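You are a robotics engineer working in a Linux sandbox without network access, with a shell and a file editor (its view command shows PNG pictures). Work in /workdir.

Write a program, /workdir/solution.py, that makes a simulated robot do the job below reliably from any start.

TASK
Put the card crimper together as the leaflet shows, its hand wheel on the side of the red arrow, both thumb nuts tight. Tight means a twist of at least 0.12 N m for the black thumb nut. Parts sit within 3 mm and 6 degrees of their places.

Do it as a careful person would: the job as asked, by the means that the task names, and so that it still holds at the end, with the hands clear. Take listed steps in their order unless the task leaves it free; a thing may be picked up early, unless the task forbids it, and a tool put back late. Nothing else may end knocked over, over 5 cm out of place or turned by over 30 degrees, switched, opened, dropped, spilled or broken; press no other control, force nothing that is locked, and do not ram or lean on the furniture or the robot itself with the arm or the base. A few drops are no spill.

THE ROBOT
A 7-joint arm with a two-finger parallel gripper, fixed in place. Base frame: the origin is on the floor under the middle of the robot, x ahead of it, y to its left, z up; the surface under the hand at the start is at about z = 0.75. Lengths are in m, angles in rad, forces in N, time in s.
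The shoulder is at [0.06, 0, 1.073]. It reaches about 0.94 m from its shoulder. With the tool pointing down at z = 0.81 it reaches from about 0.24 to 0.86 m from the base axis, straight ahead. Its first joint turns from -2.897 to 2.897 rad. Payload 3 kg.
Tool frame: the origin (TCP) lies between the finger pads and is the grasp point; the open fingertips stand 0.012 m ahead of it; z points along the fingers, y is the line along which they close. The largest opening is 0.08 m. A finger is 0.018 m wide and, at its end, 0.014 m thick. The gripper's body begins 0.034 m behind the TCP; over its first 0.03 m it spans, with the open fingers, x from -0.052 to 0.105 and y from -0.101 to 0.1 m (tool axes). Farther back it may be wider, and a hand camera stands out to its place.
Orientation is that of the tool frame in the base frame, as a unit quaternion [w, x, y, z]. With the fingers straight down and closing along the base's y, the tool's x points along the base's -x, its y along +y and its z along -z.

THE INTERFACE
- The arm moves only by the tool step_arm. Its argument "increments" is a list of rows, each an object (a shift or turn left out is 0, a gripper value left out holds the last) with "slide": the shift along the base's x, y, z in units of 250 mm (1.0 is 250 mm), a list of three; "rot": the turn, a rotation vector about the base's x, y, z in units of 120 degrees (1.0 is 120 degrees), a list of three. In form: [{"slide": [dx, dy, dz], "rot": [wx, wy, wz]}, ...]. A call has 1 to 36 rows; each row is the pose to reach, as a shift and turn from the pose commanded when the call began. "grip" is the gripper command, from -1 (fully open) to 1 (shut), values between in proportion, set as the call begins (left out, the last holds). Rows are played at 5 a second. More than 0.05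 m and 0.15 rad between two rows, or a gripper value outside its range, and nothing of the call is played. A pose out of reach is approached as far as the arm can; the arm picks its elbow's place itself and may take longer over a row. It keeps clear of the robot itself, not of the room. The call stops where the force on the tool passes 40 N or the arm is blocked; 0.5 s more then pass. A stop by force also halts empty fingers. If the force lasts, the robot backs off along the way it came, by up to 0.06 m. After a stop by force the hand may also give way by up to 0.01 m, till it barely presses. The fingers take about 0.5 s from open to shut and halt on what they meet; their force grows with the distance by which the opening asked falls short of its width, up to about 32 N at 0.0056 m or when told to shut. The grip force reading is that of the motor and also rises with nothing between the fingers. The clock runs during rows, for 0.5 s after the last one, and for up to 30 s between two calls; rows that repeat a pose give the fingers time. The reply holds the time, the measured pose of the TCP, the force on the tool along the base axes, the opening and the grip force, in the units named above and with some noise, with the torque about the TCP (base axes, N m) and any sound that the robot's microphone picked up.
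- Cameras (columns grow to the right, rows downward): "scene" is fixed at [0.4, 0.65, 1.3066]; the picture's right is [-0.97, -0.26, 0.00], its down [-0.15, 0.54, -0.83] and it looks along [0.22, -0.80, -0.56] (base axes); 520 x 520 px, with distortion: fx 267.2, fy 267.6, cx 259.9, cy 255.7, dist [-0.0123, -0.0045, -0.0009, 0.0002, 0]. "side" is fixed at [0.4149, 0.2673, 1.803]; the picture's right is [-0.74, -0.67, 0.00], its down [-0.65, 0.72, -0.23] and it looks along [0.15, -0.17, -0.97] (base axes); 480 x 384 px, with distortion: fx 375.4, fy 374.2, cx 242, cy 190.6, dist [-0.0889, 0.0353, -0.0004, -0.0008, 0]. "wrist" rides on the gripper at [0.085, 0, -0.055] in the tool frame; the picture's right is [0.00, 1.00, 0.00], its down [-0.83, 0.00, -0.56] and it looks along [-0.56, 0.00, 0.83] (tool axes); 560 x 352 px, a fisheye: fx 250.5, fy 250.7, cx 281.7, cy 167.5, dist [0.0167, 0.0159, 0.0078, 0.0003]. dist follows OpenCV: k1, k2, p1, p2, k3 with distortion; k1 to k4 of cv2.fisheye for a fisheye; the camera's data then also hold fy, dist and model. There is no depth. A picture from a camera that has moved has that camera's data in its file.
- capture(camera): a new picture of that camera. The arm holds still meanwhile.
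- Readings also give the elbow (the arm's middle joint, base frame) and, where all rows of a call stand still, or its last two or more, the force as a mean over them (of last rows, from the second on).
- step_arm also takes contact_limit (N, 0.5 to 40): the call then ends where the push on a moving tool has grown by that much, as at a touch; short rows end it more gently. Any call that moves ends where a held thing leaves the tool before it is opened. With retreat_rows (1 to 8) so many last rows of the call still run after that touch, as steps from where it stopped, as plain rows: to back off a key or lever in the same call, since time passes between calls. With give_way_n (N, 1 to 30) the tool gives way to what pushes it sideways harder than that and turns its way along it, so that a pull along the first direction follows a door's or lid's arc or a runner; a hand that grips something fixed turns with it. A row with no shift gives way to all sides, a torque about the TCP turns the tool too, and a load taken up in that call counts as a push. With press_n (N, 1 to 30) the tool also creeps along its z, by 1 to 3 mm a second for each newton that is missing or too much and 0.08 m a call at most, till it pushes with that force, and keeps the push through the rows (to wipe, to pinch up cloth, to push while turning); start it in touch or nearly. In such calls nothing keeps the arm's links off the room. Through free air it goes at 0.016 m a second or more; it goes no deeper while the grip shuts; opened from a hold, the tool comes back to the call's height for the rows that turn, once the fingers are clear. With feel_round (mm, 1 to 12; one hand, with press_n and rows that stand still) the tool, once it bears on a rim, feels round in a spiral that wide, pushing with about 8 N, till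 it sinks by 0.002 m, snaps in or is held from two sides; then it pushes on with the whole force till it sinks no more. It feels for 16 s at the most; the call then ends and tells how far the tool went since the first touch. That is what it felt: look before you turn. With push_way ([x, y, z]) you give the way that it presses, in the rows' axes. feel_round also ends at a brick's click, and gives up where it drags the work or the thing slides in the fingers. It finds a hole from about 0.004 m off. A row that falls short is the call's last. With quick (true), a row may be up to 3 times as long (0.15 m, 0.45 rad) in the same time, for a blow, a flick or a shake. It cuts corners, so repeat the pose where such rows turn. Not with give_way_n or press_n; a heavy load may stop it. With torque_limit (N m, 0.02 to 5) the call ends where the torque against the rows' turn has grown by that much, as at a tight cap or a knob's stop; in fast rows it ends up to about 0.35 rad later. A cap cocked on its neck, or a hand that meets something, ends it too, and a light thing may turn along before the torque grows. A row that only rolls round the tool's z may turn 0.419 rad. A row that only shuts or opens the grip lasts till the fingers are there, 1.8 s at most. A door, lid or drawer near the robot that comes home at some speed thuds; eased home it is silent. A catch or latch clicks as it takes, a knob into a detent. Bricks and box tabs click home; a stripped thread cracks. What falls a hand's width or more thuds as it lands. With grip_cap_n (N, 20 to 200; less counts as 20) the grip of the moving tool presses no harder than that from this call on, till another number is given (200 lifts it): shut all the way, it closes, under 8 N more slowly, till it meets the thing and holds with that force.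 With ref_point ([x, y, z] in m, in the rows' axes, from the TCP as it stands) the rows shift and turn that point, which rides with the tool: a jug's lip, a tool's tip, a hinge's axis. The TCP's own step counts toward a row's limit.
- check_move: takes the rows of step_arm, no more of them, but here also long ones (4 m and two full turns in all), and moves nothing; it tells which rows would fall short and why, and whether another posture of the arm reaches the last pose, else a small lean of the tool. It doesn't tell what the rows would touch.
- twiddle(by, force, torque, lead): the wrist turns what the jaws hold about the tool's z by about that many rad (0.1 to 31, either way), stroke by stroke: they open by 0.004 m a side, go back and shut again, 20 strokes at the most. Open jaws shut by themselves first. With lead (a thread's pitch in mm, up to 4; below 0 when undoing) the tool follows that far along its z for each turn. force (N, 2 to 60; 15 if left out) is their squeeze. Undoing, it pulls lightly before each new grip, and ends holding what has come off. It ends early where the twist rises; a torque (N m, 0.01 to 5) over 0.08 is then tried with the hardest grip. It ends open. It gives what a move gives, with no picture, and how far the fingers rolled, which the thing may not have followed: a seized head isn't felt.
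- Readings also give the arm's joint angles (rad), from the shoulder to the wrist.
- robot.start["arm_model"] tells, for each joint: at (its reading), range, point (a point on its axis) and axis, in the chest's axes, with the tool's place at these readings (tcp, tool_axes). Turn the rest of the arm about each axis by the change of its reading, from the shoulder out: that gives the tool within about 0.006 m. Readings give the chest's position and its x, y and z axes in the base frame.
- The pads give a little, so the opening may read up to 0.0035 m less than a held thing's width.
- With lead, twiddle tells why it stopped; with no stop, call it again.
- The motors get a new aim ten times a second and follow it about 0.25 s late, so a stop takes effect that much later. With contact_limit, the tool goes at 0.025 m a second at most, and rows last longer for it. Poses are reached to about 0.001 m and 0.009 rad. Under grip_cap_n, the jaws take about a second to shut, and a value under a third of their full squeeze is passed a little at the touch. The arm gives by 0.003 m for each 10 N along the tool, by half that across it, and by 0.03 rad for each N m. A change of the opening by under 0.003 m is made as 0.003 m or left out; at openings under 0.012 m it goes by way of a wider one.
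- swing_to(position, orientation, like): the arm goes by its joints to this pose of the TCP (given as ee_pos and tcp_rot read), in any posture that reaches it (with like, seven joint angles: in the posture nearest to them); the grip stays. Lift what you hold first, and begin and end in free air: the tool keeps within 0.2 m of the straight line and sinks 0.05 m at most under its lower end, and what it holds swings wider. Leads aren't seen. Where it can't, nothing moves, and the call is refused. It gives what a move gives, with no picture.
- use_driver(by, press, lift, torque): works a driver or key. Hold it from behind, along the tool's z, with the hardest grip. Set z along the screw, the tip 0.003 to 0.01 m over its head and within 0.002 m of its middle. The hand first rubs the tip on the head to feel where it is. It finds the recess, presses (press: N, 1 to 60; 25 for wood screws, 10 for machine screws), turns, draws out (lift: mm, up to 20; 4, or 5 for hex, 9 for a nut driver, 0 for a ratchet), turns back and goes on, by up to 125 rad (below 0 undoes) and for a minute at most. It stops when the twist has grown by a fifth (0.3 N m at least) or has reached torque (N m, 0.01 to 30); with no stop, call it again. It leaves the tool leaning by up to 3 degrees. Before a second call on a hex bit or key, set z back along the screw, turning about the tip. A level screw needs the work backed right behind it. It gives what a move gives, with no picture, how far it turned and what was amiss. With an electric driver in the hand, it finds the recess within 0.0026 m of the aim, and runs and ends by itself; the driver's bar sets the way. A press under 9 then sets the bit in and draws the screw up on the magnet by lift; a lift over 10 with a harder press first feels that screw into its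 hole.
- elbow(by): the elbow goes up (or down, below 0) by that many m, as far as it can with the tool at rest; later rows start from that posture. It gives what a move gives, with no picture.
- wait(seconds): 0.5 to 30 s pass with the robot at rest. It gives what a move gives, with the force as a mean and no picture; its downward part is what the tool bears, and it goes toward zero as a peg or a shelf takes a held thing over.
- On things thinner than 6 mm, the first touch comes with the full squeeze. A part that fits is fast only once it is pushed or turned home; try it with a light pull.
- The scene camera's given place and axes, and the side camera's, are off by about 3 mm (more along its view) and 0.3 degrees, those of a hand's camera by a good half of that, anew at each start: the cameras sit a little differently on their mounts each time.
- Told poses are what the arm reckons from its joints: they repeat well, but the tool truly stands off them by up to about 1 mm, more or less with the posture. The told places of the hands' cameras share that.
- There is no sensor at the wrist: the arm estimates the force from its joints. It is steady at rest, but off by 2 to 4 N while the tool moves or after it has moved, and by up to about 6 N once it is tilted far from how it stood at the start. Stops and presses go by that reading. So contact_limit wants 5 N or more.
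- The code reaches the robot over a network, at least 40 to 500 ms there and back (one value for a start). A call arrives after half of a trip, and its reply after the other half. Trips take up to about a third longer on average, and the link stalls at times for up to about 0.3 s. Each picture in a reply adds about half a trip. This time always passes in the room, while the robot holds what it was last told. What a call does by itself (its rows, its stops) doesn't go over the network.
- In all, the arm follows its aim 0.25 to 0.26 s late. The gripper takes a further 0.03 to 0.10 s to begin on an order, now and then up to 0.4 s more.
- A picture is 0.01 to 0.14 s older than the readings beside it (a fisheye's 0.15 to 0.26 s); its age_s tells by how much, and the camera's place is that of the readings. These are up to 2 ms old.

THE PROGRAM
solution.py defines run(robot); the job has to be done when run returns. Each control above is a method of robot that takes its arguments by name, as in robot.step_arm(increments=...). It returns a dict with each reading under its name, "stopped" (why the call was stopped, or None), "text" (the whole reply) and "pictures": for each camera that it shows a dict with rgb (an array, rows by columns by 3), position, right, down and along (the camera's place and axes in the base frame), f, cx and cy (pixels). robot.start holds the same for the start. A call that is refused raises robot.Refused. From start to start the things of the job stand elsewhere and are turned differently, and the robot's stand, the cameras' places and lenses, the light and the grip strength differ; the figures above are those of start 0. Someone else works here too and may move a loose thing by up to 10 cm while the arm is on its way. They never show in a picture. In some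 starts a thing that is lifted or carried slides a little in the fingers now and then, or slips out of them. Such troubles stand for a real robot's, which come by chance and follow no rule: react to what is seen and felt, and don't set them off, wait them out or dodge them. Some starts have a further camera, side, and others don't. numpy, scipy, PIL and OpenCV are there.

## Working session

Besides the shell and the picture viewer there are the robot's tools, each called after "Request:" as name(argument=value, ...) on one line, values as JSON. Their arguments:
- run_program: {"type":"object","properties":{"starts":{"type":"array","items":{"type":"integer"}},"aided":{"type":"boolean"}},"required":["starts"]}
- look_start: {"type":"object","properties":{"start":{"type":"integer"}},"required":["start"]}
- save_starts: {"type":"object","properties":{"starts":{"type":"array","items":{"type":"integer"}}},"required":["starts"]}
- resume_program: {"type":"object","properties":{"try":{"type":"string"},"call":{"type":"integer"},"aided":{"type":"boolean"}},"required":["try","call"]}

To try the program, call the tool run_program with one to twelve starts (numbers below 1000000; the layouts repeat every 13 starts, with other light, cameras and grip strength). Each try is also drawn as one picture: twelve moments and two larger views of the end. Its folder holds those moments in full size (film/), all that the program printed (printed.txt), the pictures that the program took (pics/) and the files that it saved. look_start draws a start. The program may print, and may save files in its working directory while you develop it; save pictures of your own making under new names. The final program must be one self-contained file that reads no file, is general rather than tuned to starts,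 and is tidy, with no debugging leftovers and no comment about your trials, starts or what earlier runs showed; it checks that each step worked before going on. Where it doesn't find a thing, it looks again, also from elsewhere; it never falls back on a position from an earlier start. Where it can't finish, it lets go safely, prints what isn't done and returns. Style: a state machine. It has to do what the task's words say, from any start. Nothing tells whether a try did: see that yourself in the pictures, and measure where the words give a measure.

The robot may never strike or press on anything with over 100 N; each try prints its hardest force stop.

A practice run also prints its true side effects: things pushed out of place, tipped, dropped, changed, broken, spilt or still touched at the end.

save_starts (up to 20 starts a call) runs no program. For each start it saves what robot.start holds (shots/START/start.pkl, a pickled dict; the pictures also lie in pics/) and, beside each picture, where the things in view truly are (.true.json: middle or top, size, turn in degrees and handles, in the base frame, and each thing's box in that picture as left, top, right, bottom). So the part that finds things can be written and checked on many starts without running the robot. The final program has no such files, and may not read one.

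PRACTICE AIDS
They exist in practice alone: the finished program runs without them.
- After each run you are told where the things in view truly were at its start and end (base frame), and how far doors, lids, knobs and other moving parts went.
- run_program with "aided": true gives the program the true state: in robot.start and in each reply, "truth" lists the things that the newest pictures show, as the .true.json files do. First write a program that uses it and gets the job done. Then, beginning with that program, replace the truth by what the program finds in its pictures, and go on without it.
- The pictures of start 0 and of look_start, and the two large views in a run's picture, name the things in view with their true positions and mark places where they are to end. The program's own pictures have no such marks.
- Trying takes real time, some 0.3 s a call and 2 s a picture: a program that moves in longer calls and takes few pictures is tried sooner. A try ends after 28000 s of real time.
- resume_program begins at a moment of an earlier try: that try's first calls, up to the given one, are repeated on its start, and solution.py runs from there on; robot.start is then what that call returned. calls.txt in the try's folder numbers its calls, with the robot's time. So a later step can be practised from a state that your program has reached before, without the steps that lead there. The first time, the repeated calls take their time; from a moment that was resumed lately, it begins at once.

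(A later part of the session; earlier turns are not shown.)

Request:
run_program(starts=[1,2,3,4,6,7,8,9,10,11,12], aided=true)

```text
start 1: the program ran to its end; ended at 99 s after 51 calls; force stops 0; side effects: none; picture: runs/010_start1/film.png
truly, at the start (base frame, m): crimper frame middle [0.474, -0.396, 0.82], turned -66.0 degrees; hand wheel roller middle [0.811, -0.214, 0.776], turned -8.0 degrees; plain roller middle [0.7, -0.113, 0.776], turned -128.0 degrees; brass pressure block middle [0.339, -0.549, 0.773], turned -140.0 degrees; brass pressure block middle [0.319, -0.591, 0.773], turned 140.0 degrees; crimper bridge middle [0.383, -0.626, 0.771], turned -132.0 degrees; black thumb nut middle [0.377, -0.506, 0.766], turned -132.0 degrees; black thumb nut middle [0.239, -0.594, 0.762], turned -175.0 degrees; bridge board middle [0.353, -0.6, 0.758], turned -132.0 degrees
truly, at the end (base frame, m): crimper frame middle [0.474, -0.396, 0.82], turned -66.0 degrees; hand wheel roller middle [0.811, -0.214, 0.776], turned -8.0 degrees; plain roller middle [0.7, -0.113, 0.776], turned -128.0 degrees; brass pressure block middle [0.339, -0.549, 0.773], turned -140.0 degrees; brass pressure block middle [0.319, -0.591, 0.773], turned 140.0 degrees; crimper bridge middle [0.383, -0.626, 0.771], turned -132.0 degrees; black thumb nut middle [0.377, -0.506, 0.766], turned -132.0 degrees; black thumb nut middle [0.239, -0.594, 0.762], turned -175.0 degrees; bridge board middle [0.353, -0.6, 0.758], turned -132.0 degrees; crimper leaflet middle [0.638, -0.66, 0.883], turned -138.0 degrees
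   [19 elbow] None {'t': 37.3, 'ee_pos': [0.4313, -0.4406, 0.9482], 'wrist_force': [0.8, -0.4, 1.7], 'ft_torque': [0.07, 0.07, 0.16], 'finger_gap': 0.08, 'gripper_force': 0.0, 'joint angles': [-1.375, 0.272, 0.501, 2.089, -0.059, 0.826, -1.653], 'out of reach, approached as far as the arm can': 'row 1'}
   [22 elbow] None {'t': 42.1, 'ee_pos': [0.4869, -0.4166, 0.9603], 'wrist_force': [0.9, -0.9, 0.3], 'ft_torque': [0.11, 0.12, -0.19], 'finger_gap': 0.08, 'gripper_force': 0.1, 'joint angles': [-1.422, 0.269, 0.667, 2.143, -0.346, 0.644, -2.644], 'out of reach, approached as far as the arm can': 'row 1'}

start 2: the program ran to its end; ended at 96 s after 51 calls; force stops 0; side effects: none; picture: runs/010_start2/film.png
truly, at the start (base frame, m): crimper frame middle [0.64, 0.005, 0.82], turned -151.0 degrees; hand wheel roller middle [0.752, 0.358, 0.776], turned 47.0 degrees; plain roller middle [0.627, 0.309, 0.785], turned -92.0 degrees; brass pressure block middle [0.577, -0.259, 0.765], turned -82.0 degrees; brass pressure block middle [0.623, -0.248, 0.773], turned -82.0 degrees; crimper bridge middle [0.708, -0.22, 0.771], turned -90.0 degrees; black thumb nut middle [0.607, -0.142, 0.766], turned -135.0 degrees; black thumb nut middle [0.623, -0.305, 0.766], turned -90.0 degrees
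truly, at the end (base frame, m): crimper frame middle [0.64, 0.005, 0.82], turned -151.0 degrees; hand wheel roller middle [0.752, 0.358, 0.776], turned 47.0 degrees; plain roller middle [0.627, 0.309, 0.785], turned -92.0 degrees; brass pressure block middle [0.577, -0.259, 0.765], turned -82.0 degrees; brass pressure block middle [0.623, -0.248, 0.773], turned -82.0 degrees; crimper bridge middle [0.708, -0.22, 0.771], turned -90.0 degrees; black thumb nut middle [0.607, -0.142, 0.766], turned -135.0 degrees; black thumb nut middle [0.623, -0.305, 0.766], turned -90.0 degrees; bridge board middle [0.668, -0.22, 0.758], turned -90.0 degrees; crimper leaflet middle [0.924, 0.005, 0.883], turned -92.0 degrees
   [33 elbow] None {'t': 62.3, 'ee_pos': [0.6921, -0.1981, 0.9015], 'wrist_force': [-0.1, 0.1, 0.9], 'ft_torque': [0.15, 0.15, 0.17], 'finger_gap': 0.0799, 'gripper_force': 0.0, 'joint angles': [0.113, 0.637, -0.508, 1.677, 0.415, 1.004, 0.375], 'out of reach, approached as far as the arm can': 'row 1'}
   [38 elbow] None {'t': 71.0, 'ee_pos': [0.5756, -0.2539, 0.8426], 'wrist_force': [0.0, 1.2, 0.5], 'ft_torque': [-0.09, -0.08, 0.1], 'finger_gap': 0.0799, 'gripper_force': 0.1, 'joint angles': [-0.005, 0.48, -0.443, 2.117, 0.34, 0.614, 0.562], 'out of reach, approached as far as the arm can': 'row 1'}

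start 3: the program ran to its end; ended at 90 s after 49 calls; force stops 0; side effects: none; picture: runs/010_start3/film.png
truly, at the start (base frame, m): crimper frame middle [0.671, 0.196, 0.82], turned 91.0 degrees; hand wheel roller middle [0.721, 0.463, 0.785], turned -80.0 degrees; plain roller middle [0.598, 0.476, 0.776], turned 155.0 degrees; brass pressure block middle [0.568, -0.031, 0.759], turned -94.0 degrees; brass pressure block middle [0.668, -0.172, 0.773], turned 147.0 degrees; crimper bridge middle [0.727, -0.078, 0.771], turned -92.0 degrees; black thumb nut middle [0.684, 0.052, 0.758], turned 178.0 degrees; black thumb nut middle [0.648, 0.056, 0.763], turned -9.0 degrees; bridge board middle [0.687, -0.077, 0.758], turned -92.0 degrees
truly, at the end (base frame, m): crimper frame middle [0.671, 0.196, 0.82], turned 91.0 degrees; hand wheel roller middle [0.721, 0.463, 0.785], turned -80.0 degrees; plain roller middle [0.598, 0.476, 0.776], turned 155.0 degrees; brass pressure block middle [0.568, -0.031, 0.759], turned -94.0 degrees; brass pressure block middle [0.668, -0.172, 0.773], turned 147.0 degrees; crimper bridge middle [0.727, -0.078, 0.771], turned -92.0 degrees; black thumb nut middle [0.684, 0.052, 0.758], turned 178.0 degrees; black thumb nut middle [0.648, 0.056, 0.763], turned -9.0 degrees; bridge board middle [0.687, -0.077, 0.758], turned -92.0 degrees; crimper leaflet middle [0.933, 0.172, 0.883], turned -91.0 degrees; roller cradle middle [0.679, 0.457, 0.769], turned -80.0 degrees
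   [20 elbow] None {'t': 35.2, 'ee_pos': [0.6954, 0.1975, 0.96], 'wrist_force': [-1.1, 0.9, 1.6], 'ft_torque': [-0.07, -0.17, -0.22], 'finger_gap': 0.0801, 'gripper_force': 0.0, 'joint angles': [-0.028, 0.419, 0.365, 1.869, -0.284, 0.73, -2.695], 'out of reach, approached as far as the arm can': 'row 1'}

start 4: the program ran to its end; ended at 91 s after 51 calls; force stops 0; side effects: none; picture: runs/010_start4/film.png
truly, at the start (base frame, m): crimper frame middle [0.565, 0.007, 0.82], turned 169.0 degrees; hand wheel roller middle [0.8, 0.203, 0.771], turned -84.0 degrees; plain roller middle [0.564, 0.244, 0.773], turned 32.0 degrees; brass pressure block middle [0.703, -0.391, 0.765], turned -52.0 degrees; brass pressure block middle [0.61, -0.204, 0.773], turned 114.0 degrees; crimper bridge middle [0.71, -0.249, 0.771], turned -94.0 degrees; black thumb nut middle [0.596, -0.254, 0.766], turned -67.0 degrees; black thumb nut middle [0.616, -0.301, 0.766], turned 80.0 degrees; bridge board middle [0.67, -0.247, 0.758], turned -94.0 degrees; roller cradle middle [0.667, 0.216, 0.769], turned -90.0 degrees; crimper leaflet middle [0.917, -0.062, 0.883], turned -91.0 degrees
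truly, at the end (base frame, m): crimper frame middle [0.565, 0.007, 0.82], turned 169.0 degrees; hand wheel roller middle [0.8, 0.203, 0.771], turned -84.0 degrees; plain roller middle [0.564, 0.244, 0.773], turned 32.0 degrees; brass pressure block middle [0.703, -0.391, 0.765], turned -52.0 degrees; brass pressure block middle [0.61, -0.204, 0.773], turned 114.0 degrees; crimper bridge middle [0.71, -0.249, 0.771], turned -94.0 degrees; black thumb nut middle [0.596, -0.254, 0.766], turned -67.0 degrees; black thumb nut middle [0.616, -0.301, 0.766], turned 80.0 degrees; bridge board middle [0.67, -0.247, 0.758], turned -94.0 degrees; crimper leaflet middle [0.917, -0.062, 0.883], turned -91.0 degrees
   [33 elbow] None {'t': 58.7, 'ee_pos': [0.6948, -0.2262, 0.9], 'wrist_force': [0.4, -1.5, -0.8], 'ft_torque': [0.08, -0.12, 0.17], 'finger_gap': 0.08, 'gripper_force': 0.1, 'joint angles': [0.01, 0.66, -0.442, 1.614, 0.372, 1.025, 0.408], 'out of reach, approached as far as the arm can': 'row 1'}
   [50 elbow] None {'t': 90.9, 'ee_pos': [0.6146, -0.296, 0.8431], 'wrist_force': [-1.7, -1.4, -1.0], 'ft_torque': [-0.07, -0.37, -0.17], 'finger_gap': 0.08, 'gripper_force': 0.1, 'joint angles': [-0.14, 0.59, -0.367, 1.908, 0.316, 0.698, 0.59], 'out of reach, approached as far as the arm can': 'row 1'}

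start 6: the program ran to its end; ended at 93 s after 51 calls; force stops 0; side effects: none; picture: runs/010_start6/film.png
truly, at the start (base frame, m): crimper frame middle [0.57, 0.005, 0.82], turned -15.0 degrees; hand wheel roller middle [0.725, 0.233, 0.785], turned -96.0 degrees; plain roller middle [0.642, 0.252, 0.785], turned -96.0 degrees; brass pressure block middle [0.701, -0.151, 0.765], turned 1.0 degrees; brass pressure block middle [0.645, -0.309, 0.773], turned 18.0 degrees; crimper bridge middle [0.712, -0.312, 0.771], turned -111.0 degrees; black thumb nut middle [0.662, -0.203, 0.766], turned -111.0 degrees; black thumb nut middle [0.574, -0.312, 0.76], turned 139.0 degrees
truly, at the end (base frame, m): crimper frame middle [0.57, 0.005, 0.82], turned -15.0 degrees; hand wheel roller middle [0.725, 0.233, 0.785], turned -96.0 degrees; plain roller middle [0.642, 0.252, 0.785], turned -96.0 degrees; brass pressure block middle [0.701, -0.151, 0.765], turned 1.0 degrees; brass pressure block middle [0.645, -0.309, 0.773], turned 18.0 degrees; crimper bridge middle [0.712, -0.312, 0.771], turned -111.0 degrees; black thumb nut middle [0.662, -0.203, 0.766], turned -111.0 degrees; black thumb nut middle [0.574, -0.312, 0.76], turned 139.0 degrees; bridge board middle [0.674, -0.298, 0.758], turned -111.0 degrees; crimper leaflet middle [0.915, -0.039, 0.883], turned -92.0 degrees
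   [31 elbow] None {'t': 55.8, 'ee_pos': [0.6849, -0.3176, 0.9011], 'wrist_force': [-3.4, 0.1, 0.2], 'ft_torque': [-0.13, -0.34, 0.04], 'finger_gap': 0.08, 'gripper_force': 0.1, 'joint angles': [-0.124, 0.738, -0.431, 1.484, 0.267, 1.052, -0.77], 'out of reach, approached as far as the arm can': 'row 1'}
   [34 elbow] None {'t': 60.8, 'ee_pos': [0.6982, -0.2877, 0.8999], 'wrist_force': [-2.4, -1.1, 1.1], 'ft_torque': [0.0, -0.28, 0.09], 'finger_gap': 0.08, 'gripper_force': 0.1, 'joint angles': [-0.398, 0.691, -0.047, 1.489, 0.096, 1.038, 0.569], 'out of reach, approached as far as the arm can': 'row 1'}

start 7: the program ran to its end; ended at 89 s after 48 calls; force stops 0; side effects: none; picture: runs/010_start7/film.png
truly, at the start (base frame, m): crimper frame middle [0.422, 0.475, 0.82], turned -21.0 degrees; hand wheel roller middle [0.329, 0.765, 0.785], turned -57.0 degrees; plain roller middle [0.116, 0.663, 0.768], turned -64.0 degrees; brass pressure block middle [0.676, 0.305, 0.773], turned -54.0 degrees; brass pressure block middle [0.622, 0.262, 0.765], turned 32.0 degrees; crimper bridge middle [0.722, 0.37, 0.771], turned -51.0 degrees; black thumb nut middle [0.607, 0.325, 0.766], turned -51.0 degrees; black thumb nut middle [0.729, 0.269, 0.766], turned 32.0 degrees
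truly, at the end (base frame, m): crimper frame middle [0.422, 0.475, 0.82], turned -21.0 degrees; hand wheel roller middle [0.329, 0.765, 0.785], turned -57.0 degrees; plain roller middle [0.116, 0.663, 0.768], turned -64.0 degrees; brass pressure block middle [0.676, 0.305, 0.773], turned -54.0 degrees; brass pressure block middle [0.622, 0.262, 0.765], turned 32.0 degrees; crimper bridge middle [0.722, 0.37, 0.771], turned -51.0 degrees; black thumb nut middle [0.607, 0.325, 0.766], turned -51.0 degrees; black thumb nut middle [0.729, 0.269, 0.766], turned 32.0 degrees; bridge board middle [0.69, 0.345, 0.758], turned -51.0 degrees

start 8: the program ran to its end; ended at 93 s after 48 calls; force stops 0; side effects: none; picture: runs/010_start8/film.png
truly, at the start (base frame, m): crimper frame middle [0.669, 0.202, 0.82], turned -114.0 degrees; hand wheel roller middle [0.725, 0.451, 0.785], turned -94.0 degrees; plain roller middle [0.594, 0.511, 0.775], turned -180.0 degrees; brass pressure block middle [0.739, -0.188, 0.765], turned -59.0 degrees; brass pressure block middle [0.652, -0.11, 0.773], turned 37.0 degrees; crimper bridge middle [0.708, -0.07, 0.771], turned -90.0 degrees; black thumb nut middle [0.608, 0.055, 0.763], turned 174.0 degrees; black thumb nut middle [0.575, -0.052, 0.76], turned 3.0 degrees
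truly, at the end (base frame, m): crimper frame middle [0.669, 0.202, 0.82], turned -114.0 degrees; hand wheel roller middle [0.725, 0.451, 0.785], turned -94.0 degrees; plain roller middle [0.594, 0.511, 0.775], turned -180.0 degrees; brass pressure block middle [0.739, -0.188, 0.765], turned -59.0 degrees; brass pressure block middle [0.652, -0.11, 0.773], turned 37.0 degrees; crimper bridge middle [0.708, -0.07, 0.771], turned -90.0 degrees; black thumb nut middle [0.608, 0.055, 0.763], turned 174.0 degrees; black thumb nut middle [0.575, -0.052, 0.76], turned 3.0 degrees; bridge board middle [0.668, -0.07, 0.758], turned -90.0 degrees

start 9: the program ran to its end; ended at 103 s after 50 calls; force stops 0; side effects: none; picture: runs/010_start9/film.png
truly, at the start (base frame, m): crimper frame middle [0.61, 0.05, 0.82], turned -98.0 degrees; hand wheel roller middle [0.721, 0.346, 0.785], turned -81.0 degrees; plain roller middle [0.637, 0.344, 0.785], turned -81.0 degrees; brass pressure block middle [0.546, -0.221, 0.759], turned -94.0 degrees; brass pressure block middle [0.645, -0.256, 0.773], turned 155.0 degrees; crimper bridge middle [0.708, -0.22, 0.771], turned -90.0 degrees; black thumb nut middle [0.639, -0.132, 0.766], turned -96.0 degrees; black thumb nut middle [0.579, -0.308, 0.76], turned 134.0 degrees; bridge board middle [0.668, -0.22, 0.758], turned -90.0 degrees
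truly, at the end (base frame, m): crimper frame middle [0.61, 0.05, 0.82], turned -98.0 degrees; hand wheel roller middle [0.721, 0.346, 0.785], turned -81.0 degrees; plain roller middle [0.637, 0.344, 0.785], turned -81.0 degrees; brass pressure block middle [0.546, -0.221, 0.759], turned -94.0 degrees; brass pressure block middle [0.645, -0.256, 0.773], turned 155.0 degrees; crimper bridge middle [0.708, -0.22, 0.771], turned -90.0 degrees; black thumb nut middle [0.639, -0.132, 0.766], turned -96.0 degrees; black thumb nut middle [0.579, -0.308, 0.76], turned 134.0 degrees; bridge board middle [0.668, -0.22, 0.758], turned -90.0 degrees; crimper leaflet middle [0.877, -0.007, 0.883], turned -92.0 degrees
   [33 elbow] None {'t': 66.7, 'ee_pos': [0.6915, -0.1967, 0.9], 'wrist_force': [-0.7, 1.6, -1.1], 'ft_torque': [-0.27, -0.06, -0.26], 'finger_gap': 0.0799, 'gripper_force': 0.0, 'joint angles': [-0.012, 0.604, -0.353, 1.682, 0.3, 0.981, 0.449], 'out of reach, approached as far as the arm can': 'row 1'}

start 10: the program ran to its end; ended at 113 s after 51 calls; force stops 0; side effects: none; picture: runs/010_start10/film.png
truly, at the start (base frame, m): crimper frame middle [0.545, 0.117, 0.82], turned 91.0 degrees; hand wheel roller middle [0.714, 0.413, 0.785], turned -94.0 degrees; plain roller middle [0.631, 0.43, 0.785], turned -94.0 degrees; brass pressure block middle [0.587, -0.137, 0.773], turned 141.0 degrees; brass pressure block middle [0.762, -0.113, 0.765], turned 78.0 degrees; crimper bridge middle [0.702, -0.138, 0.771], turned -89.0 degrees; black thumb nut middle [0.638, -0.022, 0.761], turned 19.0 degrees; black thumb nut middle [0.62, -0.188, 0.766], turned -129.0 degrees; bridge board middle [0.662, -0.139, 0.758], turned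 -89.0 degrees
truly, at the end (base frame, m): crimper frame middle [0.545, 0.117, 0.82], turned 91.0 degrees; hand wheel roller middle [0.714, 0.413, 0.785], turned -94.0 degrees; plain roller middle [0.631, 0.43, 0.785], turned -94.0 degrees; brass pressure block middle [0.587, -0.137, 0.773], turned 141.0 degrees; brass pressure block middle [0.762, -0.113, 0.765], turned 78.0 degrees; crimper bridge middle [0.702, -0.138, 0.771], turned -89.0 degrees; black thumb nut middle [0.638, -0.022, 0.761], turned 19.0 degrees; black thumb nut middle [0.62, -0.188, 0.766], turned -129.0 degrees; bridge board middle [0.662, -0.139, 0.758], turned -89.0 degrees; crimper leaflet middle [0.925, 0.097, 0.883], turned -88.0 degrees
   [36 elbow] None {'t': 79.9, 'ee_pos': [0.584, -0.132, 0.8503], 'wrist_force': [0.6, 1.9, -1.1], 'ft_torque': [-0.13, 0.07, -0.02], 'finger_gap': 0.08, 'gripper_force': 0.2, 'joint angles': [0.066, 0.356, -0.3, 2.257, 0.194, 0.552, 0.66], 'out of reach, approached as far as the arm can': 'row 1'}
   [43 elbow] None {'t': 96.9, 'ee_pos': [0.6062, -0.0509, 0.8255], 'wrist_force': [1.4, 0.8, 0.3], 'ft_torque': [0.0, 0.13, 0.03], 'finger_gap': 0.08, 'gripper_force': 0.0, 'joint angles': [-0.194, 0.405, 0.106, 2.274, 1.292, 0.361, -2.059], 'out of reach, approached as far as the arm can': 'row 1'}
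   [50 elbow] None {'t': 112.7, 'ee_pos': [0.6177, -0.1832, 0.8429], 'wrist_force': [-0.4, 1.5, -0.8], 'ft_torque': [0.01, 0.0, 0.02], 'finger_gap': 0.08, 'gripper_force': 0.0, 'joint angles': [0.115, 0.506, -0.429, 2.07, 0.337, 0.634, 0.571], 'out of reach, approached as far as the arm can': 'row 1'}

start 11: the program ran to its end; ended at 93 s after 50 calls; force stops 0; side effects: none; picture: runs/010_start11/film.png
truly, at the start (base frame, m): crimper frame middle [0.609, 0.1, 0.82], turned 102.0 degrees; hand wheel roller middle [0.708, 0.39, 0.785], turned -89.0 degrees; plain roller middle [0.623, 0.399, 0.785], turned -89.0 degrees; brass pressure block middle [0.546, -0.155, 0.759], turned 69.0 degrees; brass pressure block middle [0.681, -0.322, 0.759], turned 10.0 degrees; crimper bridge middle [0.707, -0.173, 0.771], turned -92.0 degrees; black thumb nut middle [0.629, -0.144, 0.766], turned -165.0 degrees; black thumb nut middle [0.589, -0.254, 0.766], turned -122.0 degrees; bridge board middle [0.667, -0.172, 0.758], turned -92.0 degrees
truly, at the end (base frame, m): crimper frame middle [0.609, 0.1, 0.82], turned 102.0 degrees; hand wheel roller middle [0.708, 0.39, 0.785], turned -89.0 degrees; plain roller middle [0.623, 0.399, 0.785], turned -89.0 degrees; brass pressure block middle [0.546, -0.155, 0.759], turned 69.0 degrees; brass pressure block middle [0.681, -0.322, 0.759], turned 10.0 degrees; crimper bridge middle [0.707, -0.173, 0.771], turned -92.0 degrees; black thumb nut middle [0.629, -0.144, 0.766], turned -165.0 degrees; black thumb nut middle [0.589, -0.254, 0.766], turned -122.0 degrees; bridge board middle [0.667, -0.172, 0.758], turned -92.0 degrees; crimper leaflet middle [0.882, -0.015, 0.883], turned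 -94.0 degrees
   [18 elbow] None {'t': 32.8, 'ee_pos': [0.62, 0.0386, 0.9488], 'wrist_force': [-1.2, -0.7, -2.6], 'ft_torque': [0.12, 0.01, 0.09], 'finger_gap': 0.08, 'gripper_force': 0.1, 'joint angles': [-0.485, 0.234, 0.545, 2.147, -0.037, 0.808, -1.676], 'out of reach, approached as far as the arm can': 'row 1'}
   [21 elbow] None {'t': 37.6, 'ee_pos': [0.6334, 0.0979, 0.9592], 'wrist_force': [0.2, -1.7, -1.9], 'ft_torque': [0.1, -0.07, 0.31], 'finger_gap': 0.08, 'gripper_force': 0.1, 'joint angles': [-0.497, 0.223, 0.677, 2.203, -0.318, 0.613, -2.656], 'out of reach, approached as far as the arm can': 'row 1'}

start 12: the program ran to its end; ended at 92 s after 52 calls; force stops 0; side effects: none; picture: runs/010_start12/film.png
truly, at the start (base frame, m): crimper frame middle [0.381, 0.458, 0.82], turned 82.0 degrees; hand wheel roller middle [0.33, 0.769, 0.785], turned -35.0 degrees; plain roller middle [0.134, 0.608, 0.768], turned 141.0 degrees; brass pressure block middle [0.71, 0.3, 0.773], turned -159.0 degrees; brass pressure block middle [0.594, 0.454, 0.773], turned 105.0 degrees; crimper bridge middle [0.704, 0.402, 0.771], turned -55.0 degrees; black thumb nut middle [0.614, 0.393, 0.766], turned 162.0 degrees; black thumb nut middle [0.666, 0.282, 0.766], turned 71.0 degrees
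truly, at the end (base frame, m): crimper frame middle [0.381, 0.458, 0.82], turned 82.0 degrees; hand wheel roller middle [0.33, 0.769, 0.785], turned -35.0 degrees; plain roller middle [0.134, 0.608, 0.768], turned 141.0 degrees; brass pressure block middle [0.71, 0.3, 0.773], turned -159.0 degrees; brass pressure block middle [0.594, 0.454, 0.773], turned 105.0 degrees; crimper bridge middle [0.704, 0.402, 0.771], turned -55.0 degrees; black thumb nut middle [0.614, 0.393, 0.766], turned 162.0 degrees; black thumb nut middle [0.666, 0.282, 0.766], turned 71.0 degrees; bridge board middle [0.671, 0.379, 0.758], turned -55.0 degrees
   [14 elbow] None {'t': 24.5, 'ee_pos': [0.3493, 0.4759, 0.9572], 'wrist_force': [1.6, -1.7, 0.9], 'ft_torque': [0.19, 0.15, -0.06], 'finger_gap': 0.08, 'gripper_force': 0.0, 'joint angles': [0.461, 0.201, 0.555, 2.166, -0.028, 0.806, 1.553], 'out of reach, approached as far as the arm can': 'row 1'}
   [17 elbow] None {'t': 29.4, 'ee_pos': [0.382, 0.4598, 0.9615], 'wrist_force': [0.3, -0.1, 0.1], 'ft_torque': [0.01, 0.02, 0.05], 'finger_gap': 0.08, 'gripper_force': 0.0, 'joint angles': [0.579, 0.389, 0.426, 1.822, -0.148, 1.318, 0.105], 'out of reach, approached as far as the arm can': 'row 1'}
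   [20 elbow] None {'t': 34.2, 'ee_pos': [0.4327, 0.4223, 0.9488], 'wrist_force': [1.1, -1.2, 1.7], 'ft_torque': [0.0, 0.09, 0.04], 'finger_gap': 0.08, 'gripper_force': 0.0, 'joint angles': [0.211, 0.251, 0.634, 2.14, -0.086, 0.81, -1.641], 'out of reach, approached as far as the arm can': 'row 1'}
   [23 elbow] None {'t': 38.6, 'ee_pos': [0.3991, 0.4735, 0.9601], 'wrist_force': [2.1, -1.7, 0.3], 'ft_torque': [0.24, 0.14, 0.05], 'finger_gap': 0.08, 'gripper_force': 0.0, 'joint angles': [0.168, 0.251, 0.794, 2.192, -0.372, 0.63, -2.618], 'out of reach, approached as far as the arm can': 'row 1'}
```

```bash
cd /workdir; ls; ls src runs; cat build.sh
```

```text
build.sh
dev.py
fit2.py
fit3.py
fit4.py
fitdims.py
geo.py
lib0.py
mont.py
pics
runs
shots
solution.py
src
start0
v
runs:
002_start4
003_start4
004_start3
005_start4
006_start0
007_start3
008_start6
009_start0
009_start5
010_start1
010_start10
010_start11
010_start12
010_start2
010_start3
010_start4
010_start6
010_start7
010_start8
010_start9

src:
dev_collect.py
dev_log.py
m0_geom.py
m1_parts.py
m3_arm.py
#!/bin/bash
cd /workdir; for n in "$@"; do cat src/$n.py; done > solution.py; python3 -c "import runpy; runpy.run_path('solution.py')"
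```

```bash
cd /workdir; cat src/m0_geom.py src/m1_parts.py
```

```text
import functools
import itertools

import cv2
import numpy as np
from scipy.spatial.transform import Rotation

# ----------------------------------------------------------------------------
# Poses and shapes
# ----------------------------------------------------------------------------

X, Y, Z = np.eye(3)
MM = 0.001
DEG = np.pi / 180


def turn(vector):
    """The rotation matrix of a rotation vector."""
    return cv2.Rodrigues(np.asarray(vector, float))[0]


def turn_vector(matrix):
    return Rotation.from_matrix(matrix).as_rotvec()


def unit(v):
    return v / (np.linalg.norm(v, axis=-1, keepdims=True) + 1e-12)


def heading(v):
    return np.arctan2(v[1], v[0])


def angle_between(a, b):
    return np.arccos(np.clip(unit(a) @ unit(b), -1, 1))


def shortest_turn(a, b):
    """The smallest rotation that takes direction a to direction b."""
    return turn(unit(np.cross(a, b)) * angle_between(a, b))


class Pose:
    """A place p and an orientation R. Pose @ Pose chains, Pose @ points maps."""

    def __init__(self, p=(0, 0, 0), R=np.eye(3)):
        self.p, self.R = np.array(p, float), np.array(R, float)

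    def __matmul__(self, other):
        if isinstance(other, Pose):
            return Pose(self.R @ other.p + self.p, self.R @ other.R)
        return np.asarray(other) @ self.R.T + self.p

    @property
    def inv(self):
        return Pose(-self.p @ self.R, self.R.T)

    def shifted(self, shift):
        return Pose(self.p + shift, self.R)

    def twisted(self, twist):
        """Shifted by twist[:3] and turned about its own origin by twist[3:]."""
        return Pose(self.p + twist[:3], turn(twist[3:]) @ self.R)

    def twist_to(self, other):
        return np.r_[other.p - self.p, turn_vector(other.R @ self.R.T)]


class Solid:
    """A convex prism along one of the axes: a box, or a rod if it has a radius."""

    def __init__(self, lo, hi, stuff=None, bevel=0.0, rod_axis=None):
        self.mid, self.half = (hi + lo) / 2 * MM, np.abs(hi - lo) / 2 * MM
        self.stuff, self.bevel, self.rod_axis = stuff, bevel * MM, rod_axis
        if rod_axis is not None:
            self.axis, self.u, self.v = np.roll(np.eye(3), -rod_axis, axis=0)
            self.radius, self.reach = self.half @ self.u, self.half @ self.axis

    def distance(self, points):
        """Signed distance of points from the surface."""
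        d = points - self.mid
        if self.rod_axis is None:
            q = np.abs(d) - self.half
        else:
            q = np.stack([np.abs(d @ self.axis) - self.reach,
                          np.hypot(d @ self.u, d @ self.v) - self.radius], -1)
        return np.linalg.norm(np.maximum(q, 0), axis=-1) + np.minimum(q.max(-1), 0)

    def entry(self, eye, rays, grow=0.0):
        """How far along each unit ray from eye the solid begins (inf if it is missed)."""
        o = eye - self.mid
        rays = np.where(np.abs(rays) < 1e-9, 1e-9, rays)
        a, b = (-self.half - grow - o) / rays, (self.half + grow - o) / rays
        near, far = np.minimum(a, b).max(-1), np.maximum(a, b).min(-1)
        if self.rod_axis is not None:
            ou, ov, du, dv = o @ self.u, o @ self.v, rays @ self.u, rays @ self.v
            qa, qb = du * du + dv * dv, ou * du + ov * dv
            disc = qb * qb - qa * (ou * ou + ov * ov - (self.radius + grow) ** 2)
            root = np.sqrt(np.maximum(disc, 0))
            near = np.maximum(near, (-qb - root) / qa)
            far = np.where(disc > 0, np.minimum(far, (-qb + root) / qa), -1)
        return np.where((near < far) & (far > 0), near, np.inf)

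    def ring(self, count):
        a = np.arange(count)[:, None] * 2 * np.pi / count
        return np.cos(a) * self.u + np.sin(a) * self.v

    def edges(self, spacing):
        """Rows of point, tangent and the two face normals along the sharp edges."""
        rows = []
        if self.rod_axis is not None:
            for out in self.ring(max(12, int(round(2 * np.pi * self.radius / spacing)))):
                for side in (-1, 1):
                    point = self.mid + out * self.radius + side * self.reach * self.axis
                    rows.append((point, np.cross(self.axis, out), out, side * self.axis))
            return rows
        for k in range(3):
            along, u, v = np.roll(np.eye(3), -k, axis=0)
            for s in spread(self.half[k], spacing):
                for a, b in itertools.product((-1, 1), repeat=2):
                    rows.append((self.mid + s * along + (a * u + b * v) * self.half,
                                 along, a * u, b * v))
        return rows

    def flanks(self, eye, spacing):
        """Points and tangents on the two lines that bound a rod as seen from eye."""
        o = eye - self.mid
        o = o - (o @ self.axis) * self.axis
        c = self.radius / (np.linalg.norm(o) + 1e-9)
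        if c >= 1:
            return np.zeros((0, 3)), np.zeros((0, 3))
        across = np.sqrt(1 - c * c) * np.cross(self.axis, unit(o))
        line = self.mid + spread(self.reach, spacing)[:, None] * self.axis
        points = np.vstack([line + self.radius * (c * unit(o) + s * across) for s in (-1, 1)])
        return points, np.tile(self.axis, (len(points), 1))

    def skin(self, spacing):
        """Points all over the surface."""
        counts = np.maximum(2, np.ceil(2 * self.half / spacing).astype(int) + 1)
        grid = np.stack(np.meshgrid(*[np.linspace(-1, 1, n) for n in counts]), -1).reshape(-1, 3)
        grid = grid[np.abs(grid).max(1) > 0.999]
        if self.rod_axis is not None:
            a, b = grid @ self.u, grid @ self.v
            scale = np.maximum(np.abs(a), np.abs(b)) / (np.hypot(a, b) + 1e-9)
            grid = grid * np.where(self.axis > 0, 1, scale[:, None])
        return self.mid + grid * self.half


def spread(half, spacing):
    """Evenly spread places between -half and half that keep off the ends."""
    count = max(1, int(round(2 * half / spacing)))
    return ((np.arange(count) + 0.5) / count * 2 - 1) * half


def box(xs, ys, zs, stuff=None, bevel=0.0):
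    """A box from its spans in mm."""
    return Solid(*np.array([xs, ys, zs], float).T, stuff, bevel)


def rod(axis, span, radius, stuff=None, bevel=0.0, at=(0, 0, 0)):
    """A cylinder along an axis (0 to 2), in mm."""
    lo, hi = np.array(at, float) - radius, np.array(at, float) + radius
    lo[axis], hi[axis] = span
    return Solid(lo, hi, stuff, bevel, axis)


class Shape:
    """A rigid thing made of solids, with its bores given as rods."""

    def __init__(self, solids, spacing=3 * MM, bores=()):
        self.solids, self.spacing = solids, spacing
        self.skin = np.vstack([s.skin(2 * spacing) for s in solids])
        self.radius = np.linalg.norm(self.skin, axis=1).max()
        rows = [s.edges(spacing) for s in solids]
        bevels = np.concatenate([[s.bevel] * len(r) for s, r in zip(solids, rows)])
        rows = np.vstack(rows)
        point, n1, n2 = rows[:, 0], 0.3 * MM * rows[:, 2], 0.3 * MM * rows[:, 3]
        a, b, c = (self.distance(point + d) < 0 for d in (n1 - n2, n2 - n1, n1 + n2))
        ridge, groove = ~a & ~b & ~c, (a != b) & c
        self.edges, self.bevels = rows[ridge | groove], (bevels * ridge)[ridge | groove]
        self.rims = np.array([row for s in bores for row in s.edges(spacing / 2)]).reshape(-1, 4, 3)

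    def distance(self, points):
        return np.min([s.distance(points) for s in self.solids], axis=0)

    def cast(self, eye, rays, grow=0.0):
        """The distance along each ray to the shape, and the index of the solid met (or -1)."""
        entries = np.array([s.entry(eye, rays, grow) for s in self.solids])
        depth = entries.min(0)
        return depth, np.where(np.isfinite(depth), entries.argmin(0), -1)

    def outline(self, eye):
        """The lines that show from eye: points, tangents, how far the bevels
        move them, and which of them are the rims of bores."""
        points, tangents, n1, n2 = self.edges.transpose(1, 0, 2)
        sight = eye - points
        side = unit(np.cross(sight, tangents))
        side *= np.sign(np.sum(side * (n1 + n2), 1))[:, None]
        grazing = np.sum(sight * n1, 1) * np.sum(sight * n2, 1) < 0
        bulge = np.where(grazing[:, None], side, unit(n1 + n2))
        insets = (bulge - n1 - n2) * self.bevels[:, None]
        flanks = [s.flanks(eye, self.spacing) for s in self.solids if s.rod_axis is not None]
        rims = self.rims[np.sum(unit(eye - self.rims[:, 0]) * self.rims[:, 3], 1) > 0.3]
        points = np.vstack([points] + [p for p, _ in flanks] + [rims[:, 0]])
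        tangents = np.vstack([tangents] + [t for _, t in flanks] + [rims[:, 1]])
        insets = np.vstack([insets, np.zeros((len(points) - len(insets), 3))])
        is_rim = np.arange(len(points)) >= len(points) - len(rims)
        span = np.linalg.norm(points - eye, axis=1)
        shown = self.cast(eye, (points - eye) / span[:, None], -0.15 * MM)[0] > span
        return points[shown], tangents[shown], insets[shown], is_rim[shown]


# ----------------------------------------------------------------------------
# The things of the job and the hand (spans in mm, each in its own axes)
# ----------------------------------------------------------------------------

TABLE_Z = 0.75
SIDES = (1, -1)
STUD_TOP = 141 * MM


def stud_place(side):
    return np.array([70, 19, 0]) * side * MM


def make_frame():
    """The origin is under the middle of the base; the red arrow is at the +x end."""
    solids = [box((-110, 110), (-55, 55), (0, 14), "green", 1.5)]
    for s in SIDES:
        xs = (62 * s, 78 * s)
        solids += [box(xs, (6.5 * k, 29 * k), (14, 102), "green", 0.6) for k in SIDES]
        solids += [box(xs, (-6.5, 6.5), (14, 38), "green"),
                   rod(2, (102, STUD_TOP / MM), 3, "steel", 1.0, stud_place(s) / MM)]
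    return Shape(solids, 4 * MM)


def make_roller(with_wheel):
    solids = [rod(0, (-61, 61), 18, "steel"), rod(0, (-84, -61), 6, "steel", 0.6),
              rod(0, (61, 90 if with_wheel else 84), 6, "steel", 0.6)]
    return Shape(solids + [rod(0, (90, 104), 24, "red", 1.5)] * with_wheel)


def make_cradle():
    posts = [box((x - 4, x + 4), (y - 13, y + 13), (8, 38), "wood")
             for x in (-70, 70) for y in (-42, 42)]
    return Shape([box((-107.5, 107.5), (-80, 80), (0, 8), "wood")] + posts, 6 * MM)


FRAME = make_frame()
WHEEL_ROLLER, PLAIN_ROLLER = make_roller(True), make_roller(False)
BLOCK = Shape([box((-8.6, 8.6), (-6, 6), (-15, 15), "brass", 0.5)]
              + [box((8.6 * s, 11.6 * s), (-9.4, 9.4), (-1.5, 15), "brass", 0.5) for s in SIDES],
              1.5 * MM)
BRIDGE = Shape([box((-88, 88), (-28, 28), (-5, 5), "green", 0.5)], 3 * MM,
               [rod(2, (-5, 5), 3.45, at=stud_place(s) / MM) for s in SIDES])
NUT = Shape([rod(2, (-3.5, 8.5), 13.55, "black"), rod(2, (-8.5, -3.5), 8, "black")], 1.5 * MM,
            [rod(2, (-8.5, 8.5), 3)])
BOARD = Shape([box((-107.5, 107.5), (-80, 80), (0, 8), "wood")], 6 * MM)
CRADLE = make_cradle()
LEAFLET = Shape([box((-210, 210), (-160, 160), (-3, 0))], 10 * MM)

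CAMERA_MOUNT = Pose((0.085, 0, -0.055),
                    np.array([[0, 1, 0], [-0.8266, 0, -0.5629], [-0.5629, 0, 0.8266]]).T)
HAND_BODY = [box((-23, 23), (-103, 103), (-50, -34)), box((-32, 32), (-104, 104), (-102, -46)),
             box((-52, -30), (-19, 19), (-82, -42)), box((30, 80), (-7, 7), (-95, -64)),
             box((72, 103), (-16, 16), (-87, -46)), box((100, 114), (-16, 16), (-82, -56)),
             box((-45, 45), (-95, 45), (-145, -100)), rod(2, (-260, -145), 48)]
HAND_BODY_SKIN = np.vstack([s.skin(6 * MM) for s in HAND_BODY[:6]]
                           + [s.skin(14 * MM) for s in HAND_BODY[6:]])
FINGER = [((-9, 9), (0, 14), (-10, 12)), ((-10.5, 10.5), (6, 22), (-20, -7)),
          ((-10.5, 10.5), (11, 29), (-34, -14))]


def fingers(gap):
    return [box(xs, (np.array(ys) + gap / 2 / MM) * s, zs) for xs, ys, zs in FINGER for s in SIDES]


@functools.lru_cache(maxsize=None)
def finger_skin(gap):
    return np.vstack([s.skin(3 * MM) for s in fingers(gap)])


class Thing:
    """Something on the table: its kind, its shape and where it was last seen."""

    def __init__(self, kind, shape, pose):
        self.kind, self.shape, self.pose = kind, shape, pose


class Relief:
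    """A height map of things over the table, to test what a move from above would touch."""

    def __init__(self, things, centre, half, cell):
        self.cell, self.corner = cell, np.array(centre[:2]) - half
        count = int(2 * half / cell)
        self.height = np.full((count, count), TABLE_Z, np.float32)
        self.widened = {}
        for thing in things:
            cells = self.cells(thing.pose @ thing.shape.skin)
            (i0, j0), (i1, j1) = cells.min(0), cells.max(0) + 1
            ij = np.stack(np.mgrid[i0:i1, j0:j1], -1)
            eye = thing.pose.p + 50 * Z
            rays = unit(np.dstack([self.corner + (ij + 0.5) * cell,
                                   np.full(ij.shape[:2], thing.pose.p[2])]) - eye)
            depth = thing.shape.cast(thing.pose.inv @ eye, rays @ thing.pose.R, cell / 2)[0]
            patch = self.height[i0:i1, j0:j1]
            np.maximum(patch, eye[2] + depth * rays[..., 2] - cell / 2, out=patch)

    def cells(self, points):
        return np.clip((points[..., :2] - self.corner) / self.cell, 0, len(self.height) - 1).astype(int)

    def headroom(self, points, margin):
        """How far the points can sink before one comes within margin of anything."""
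        reach = int(round(margin / self.cell))
        if reach not in self.widened:
            disc = cv2.getStructuringElement(cv2.MORPH_ELLIPSE, (2 * reach + 1,) * 2)
            self.widened[reach] = cv2.dilate(self.height, disc)
        ij = self.cells(points)
        return np.min(points[..., 2] - self.widened[reach][ij[..., 0], ij[..., 1]]) - margin
```

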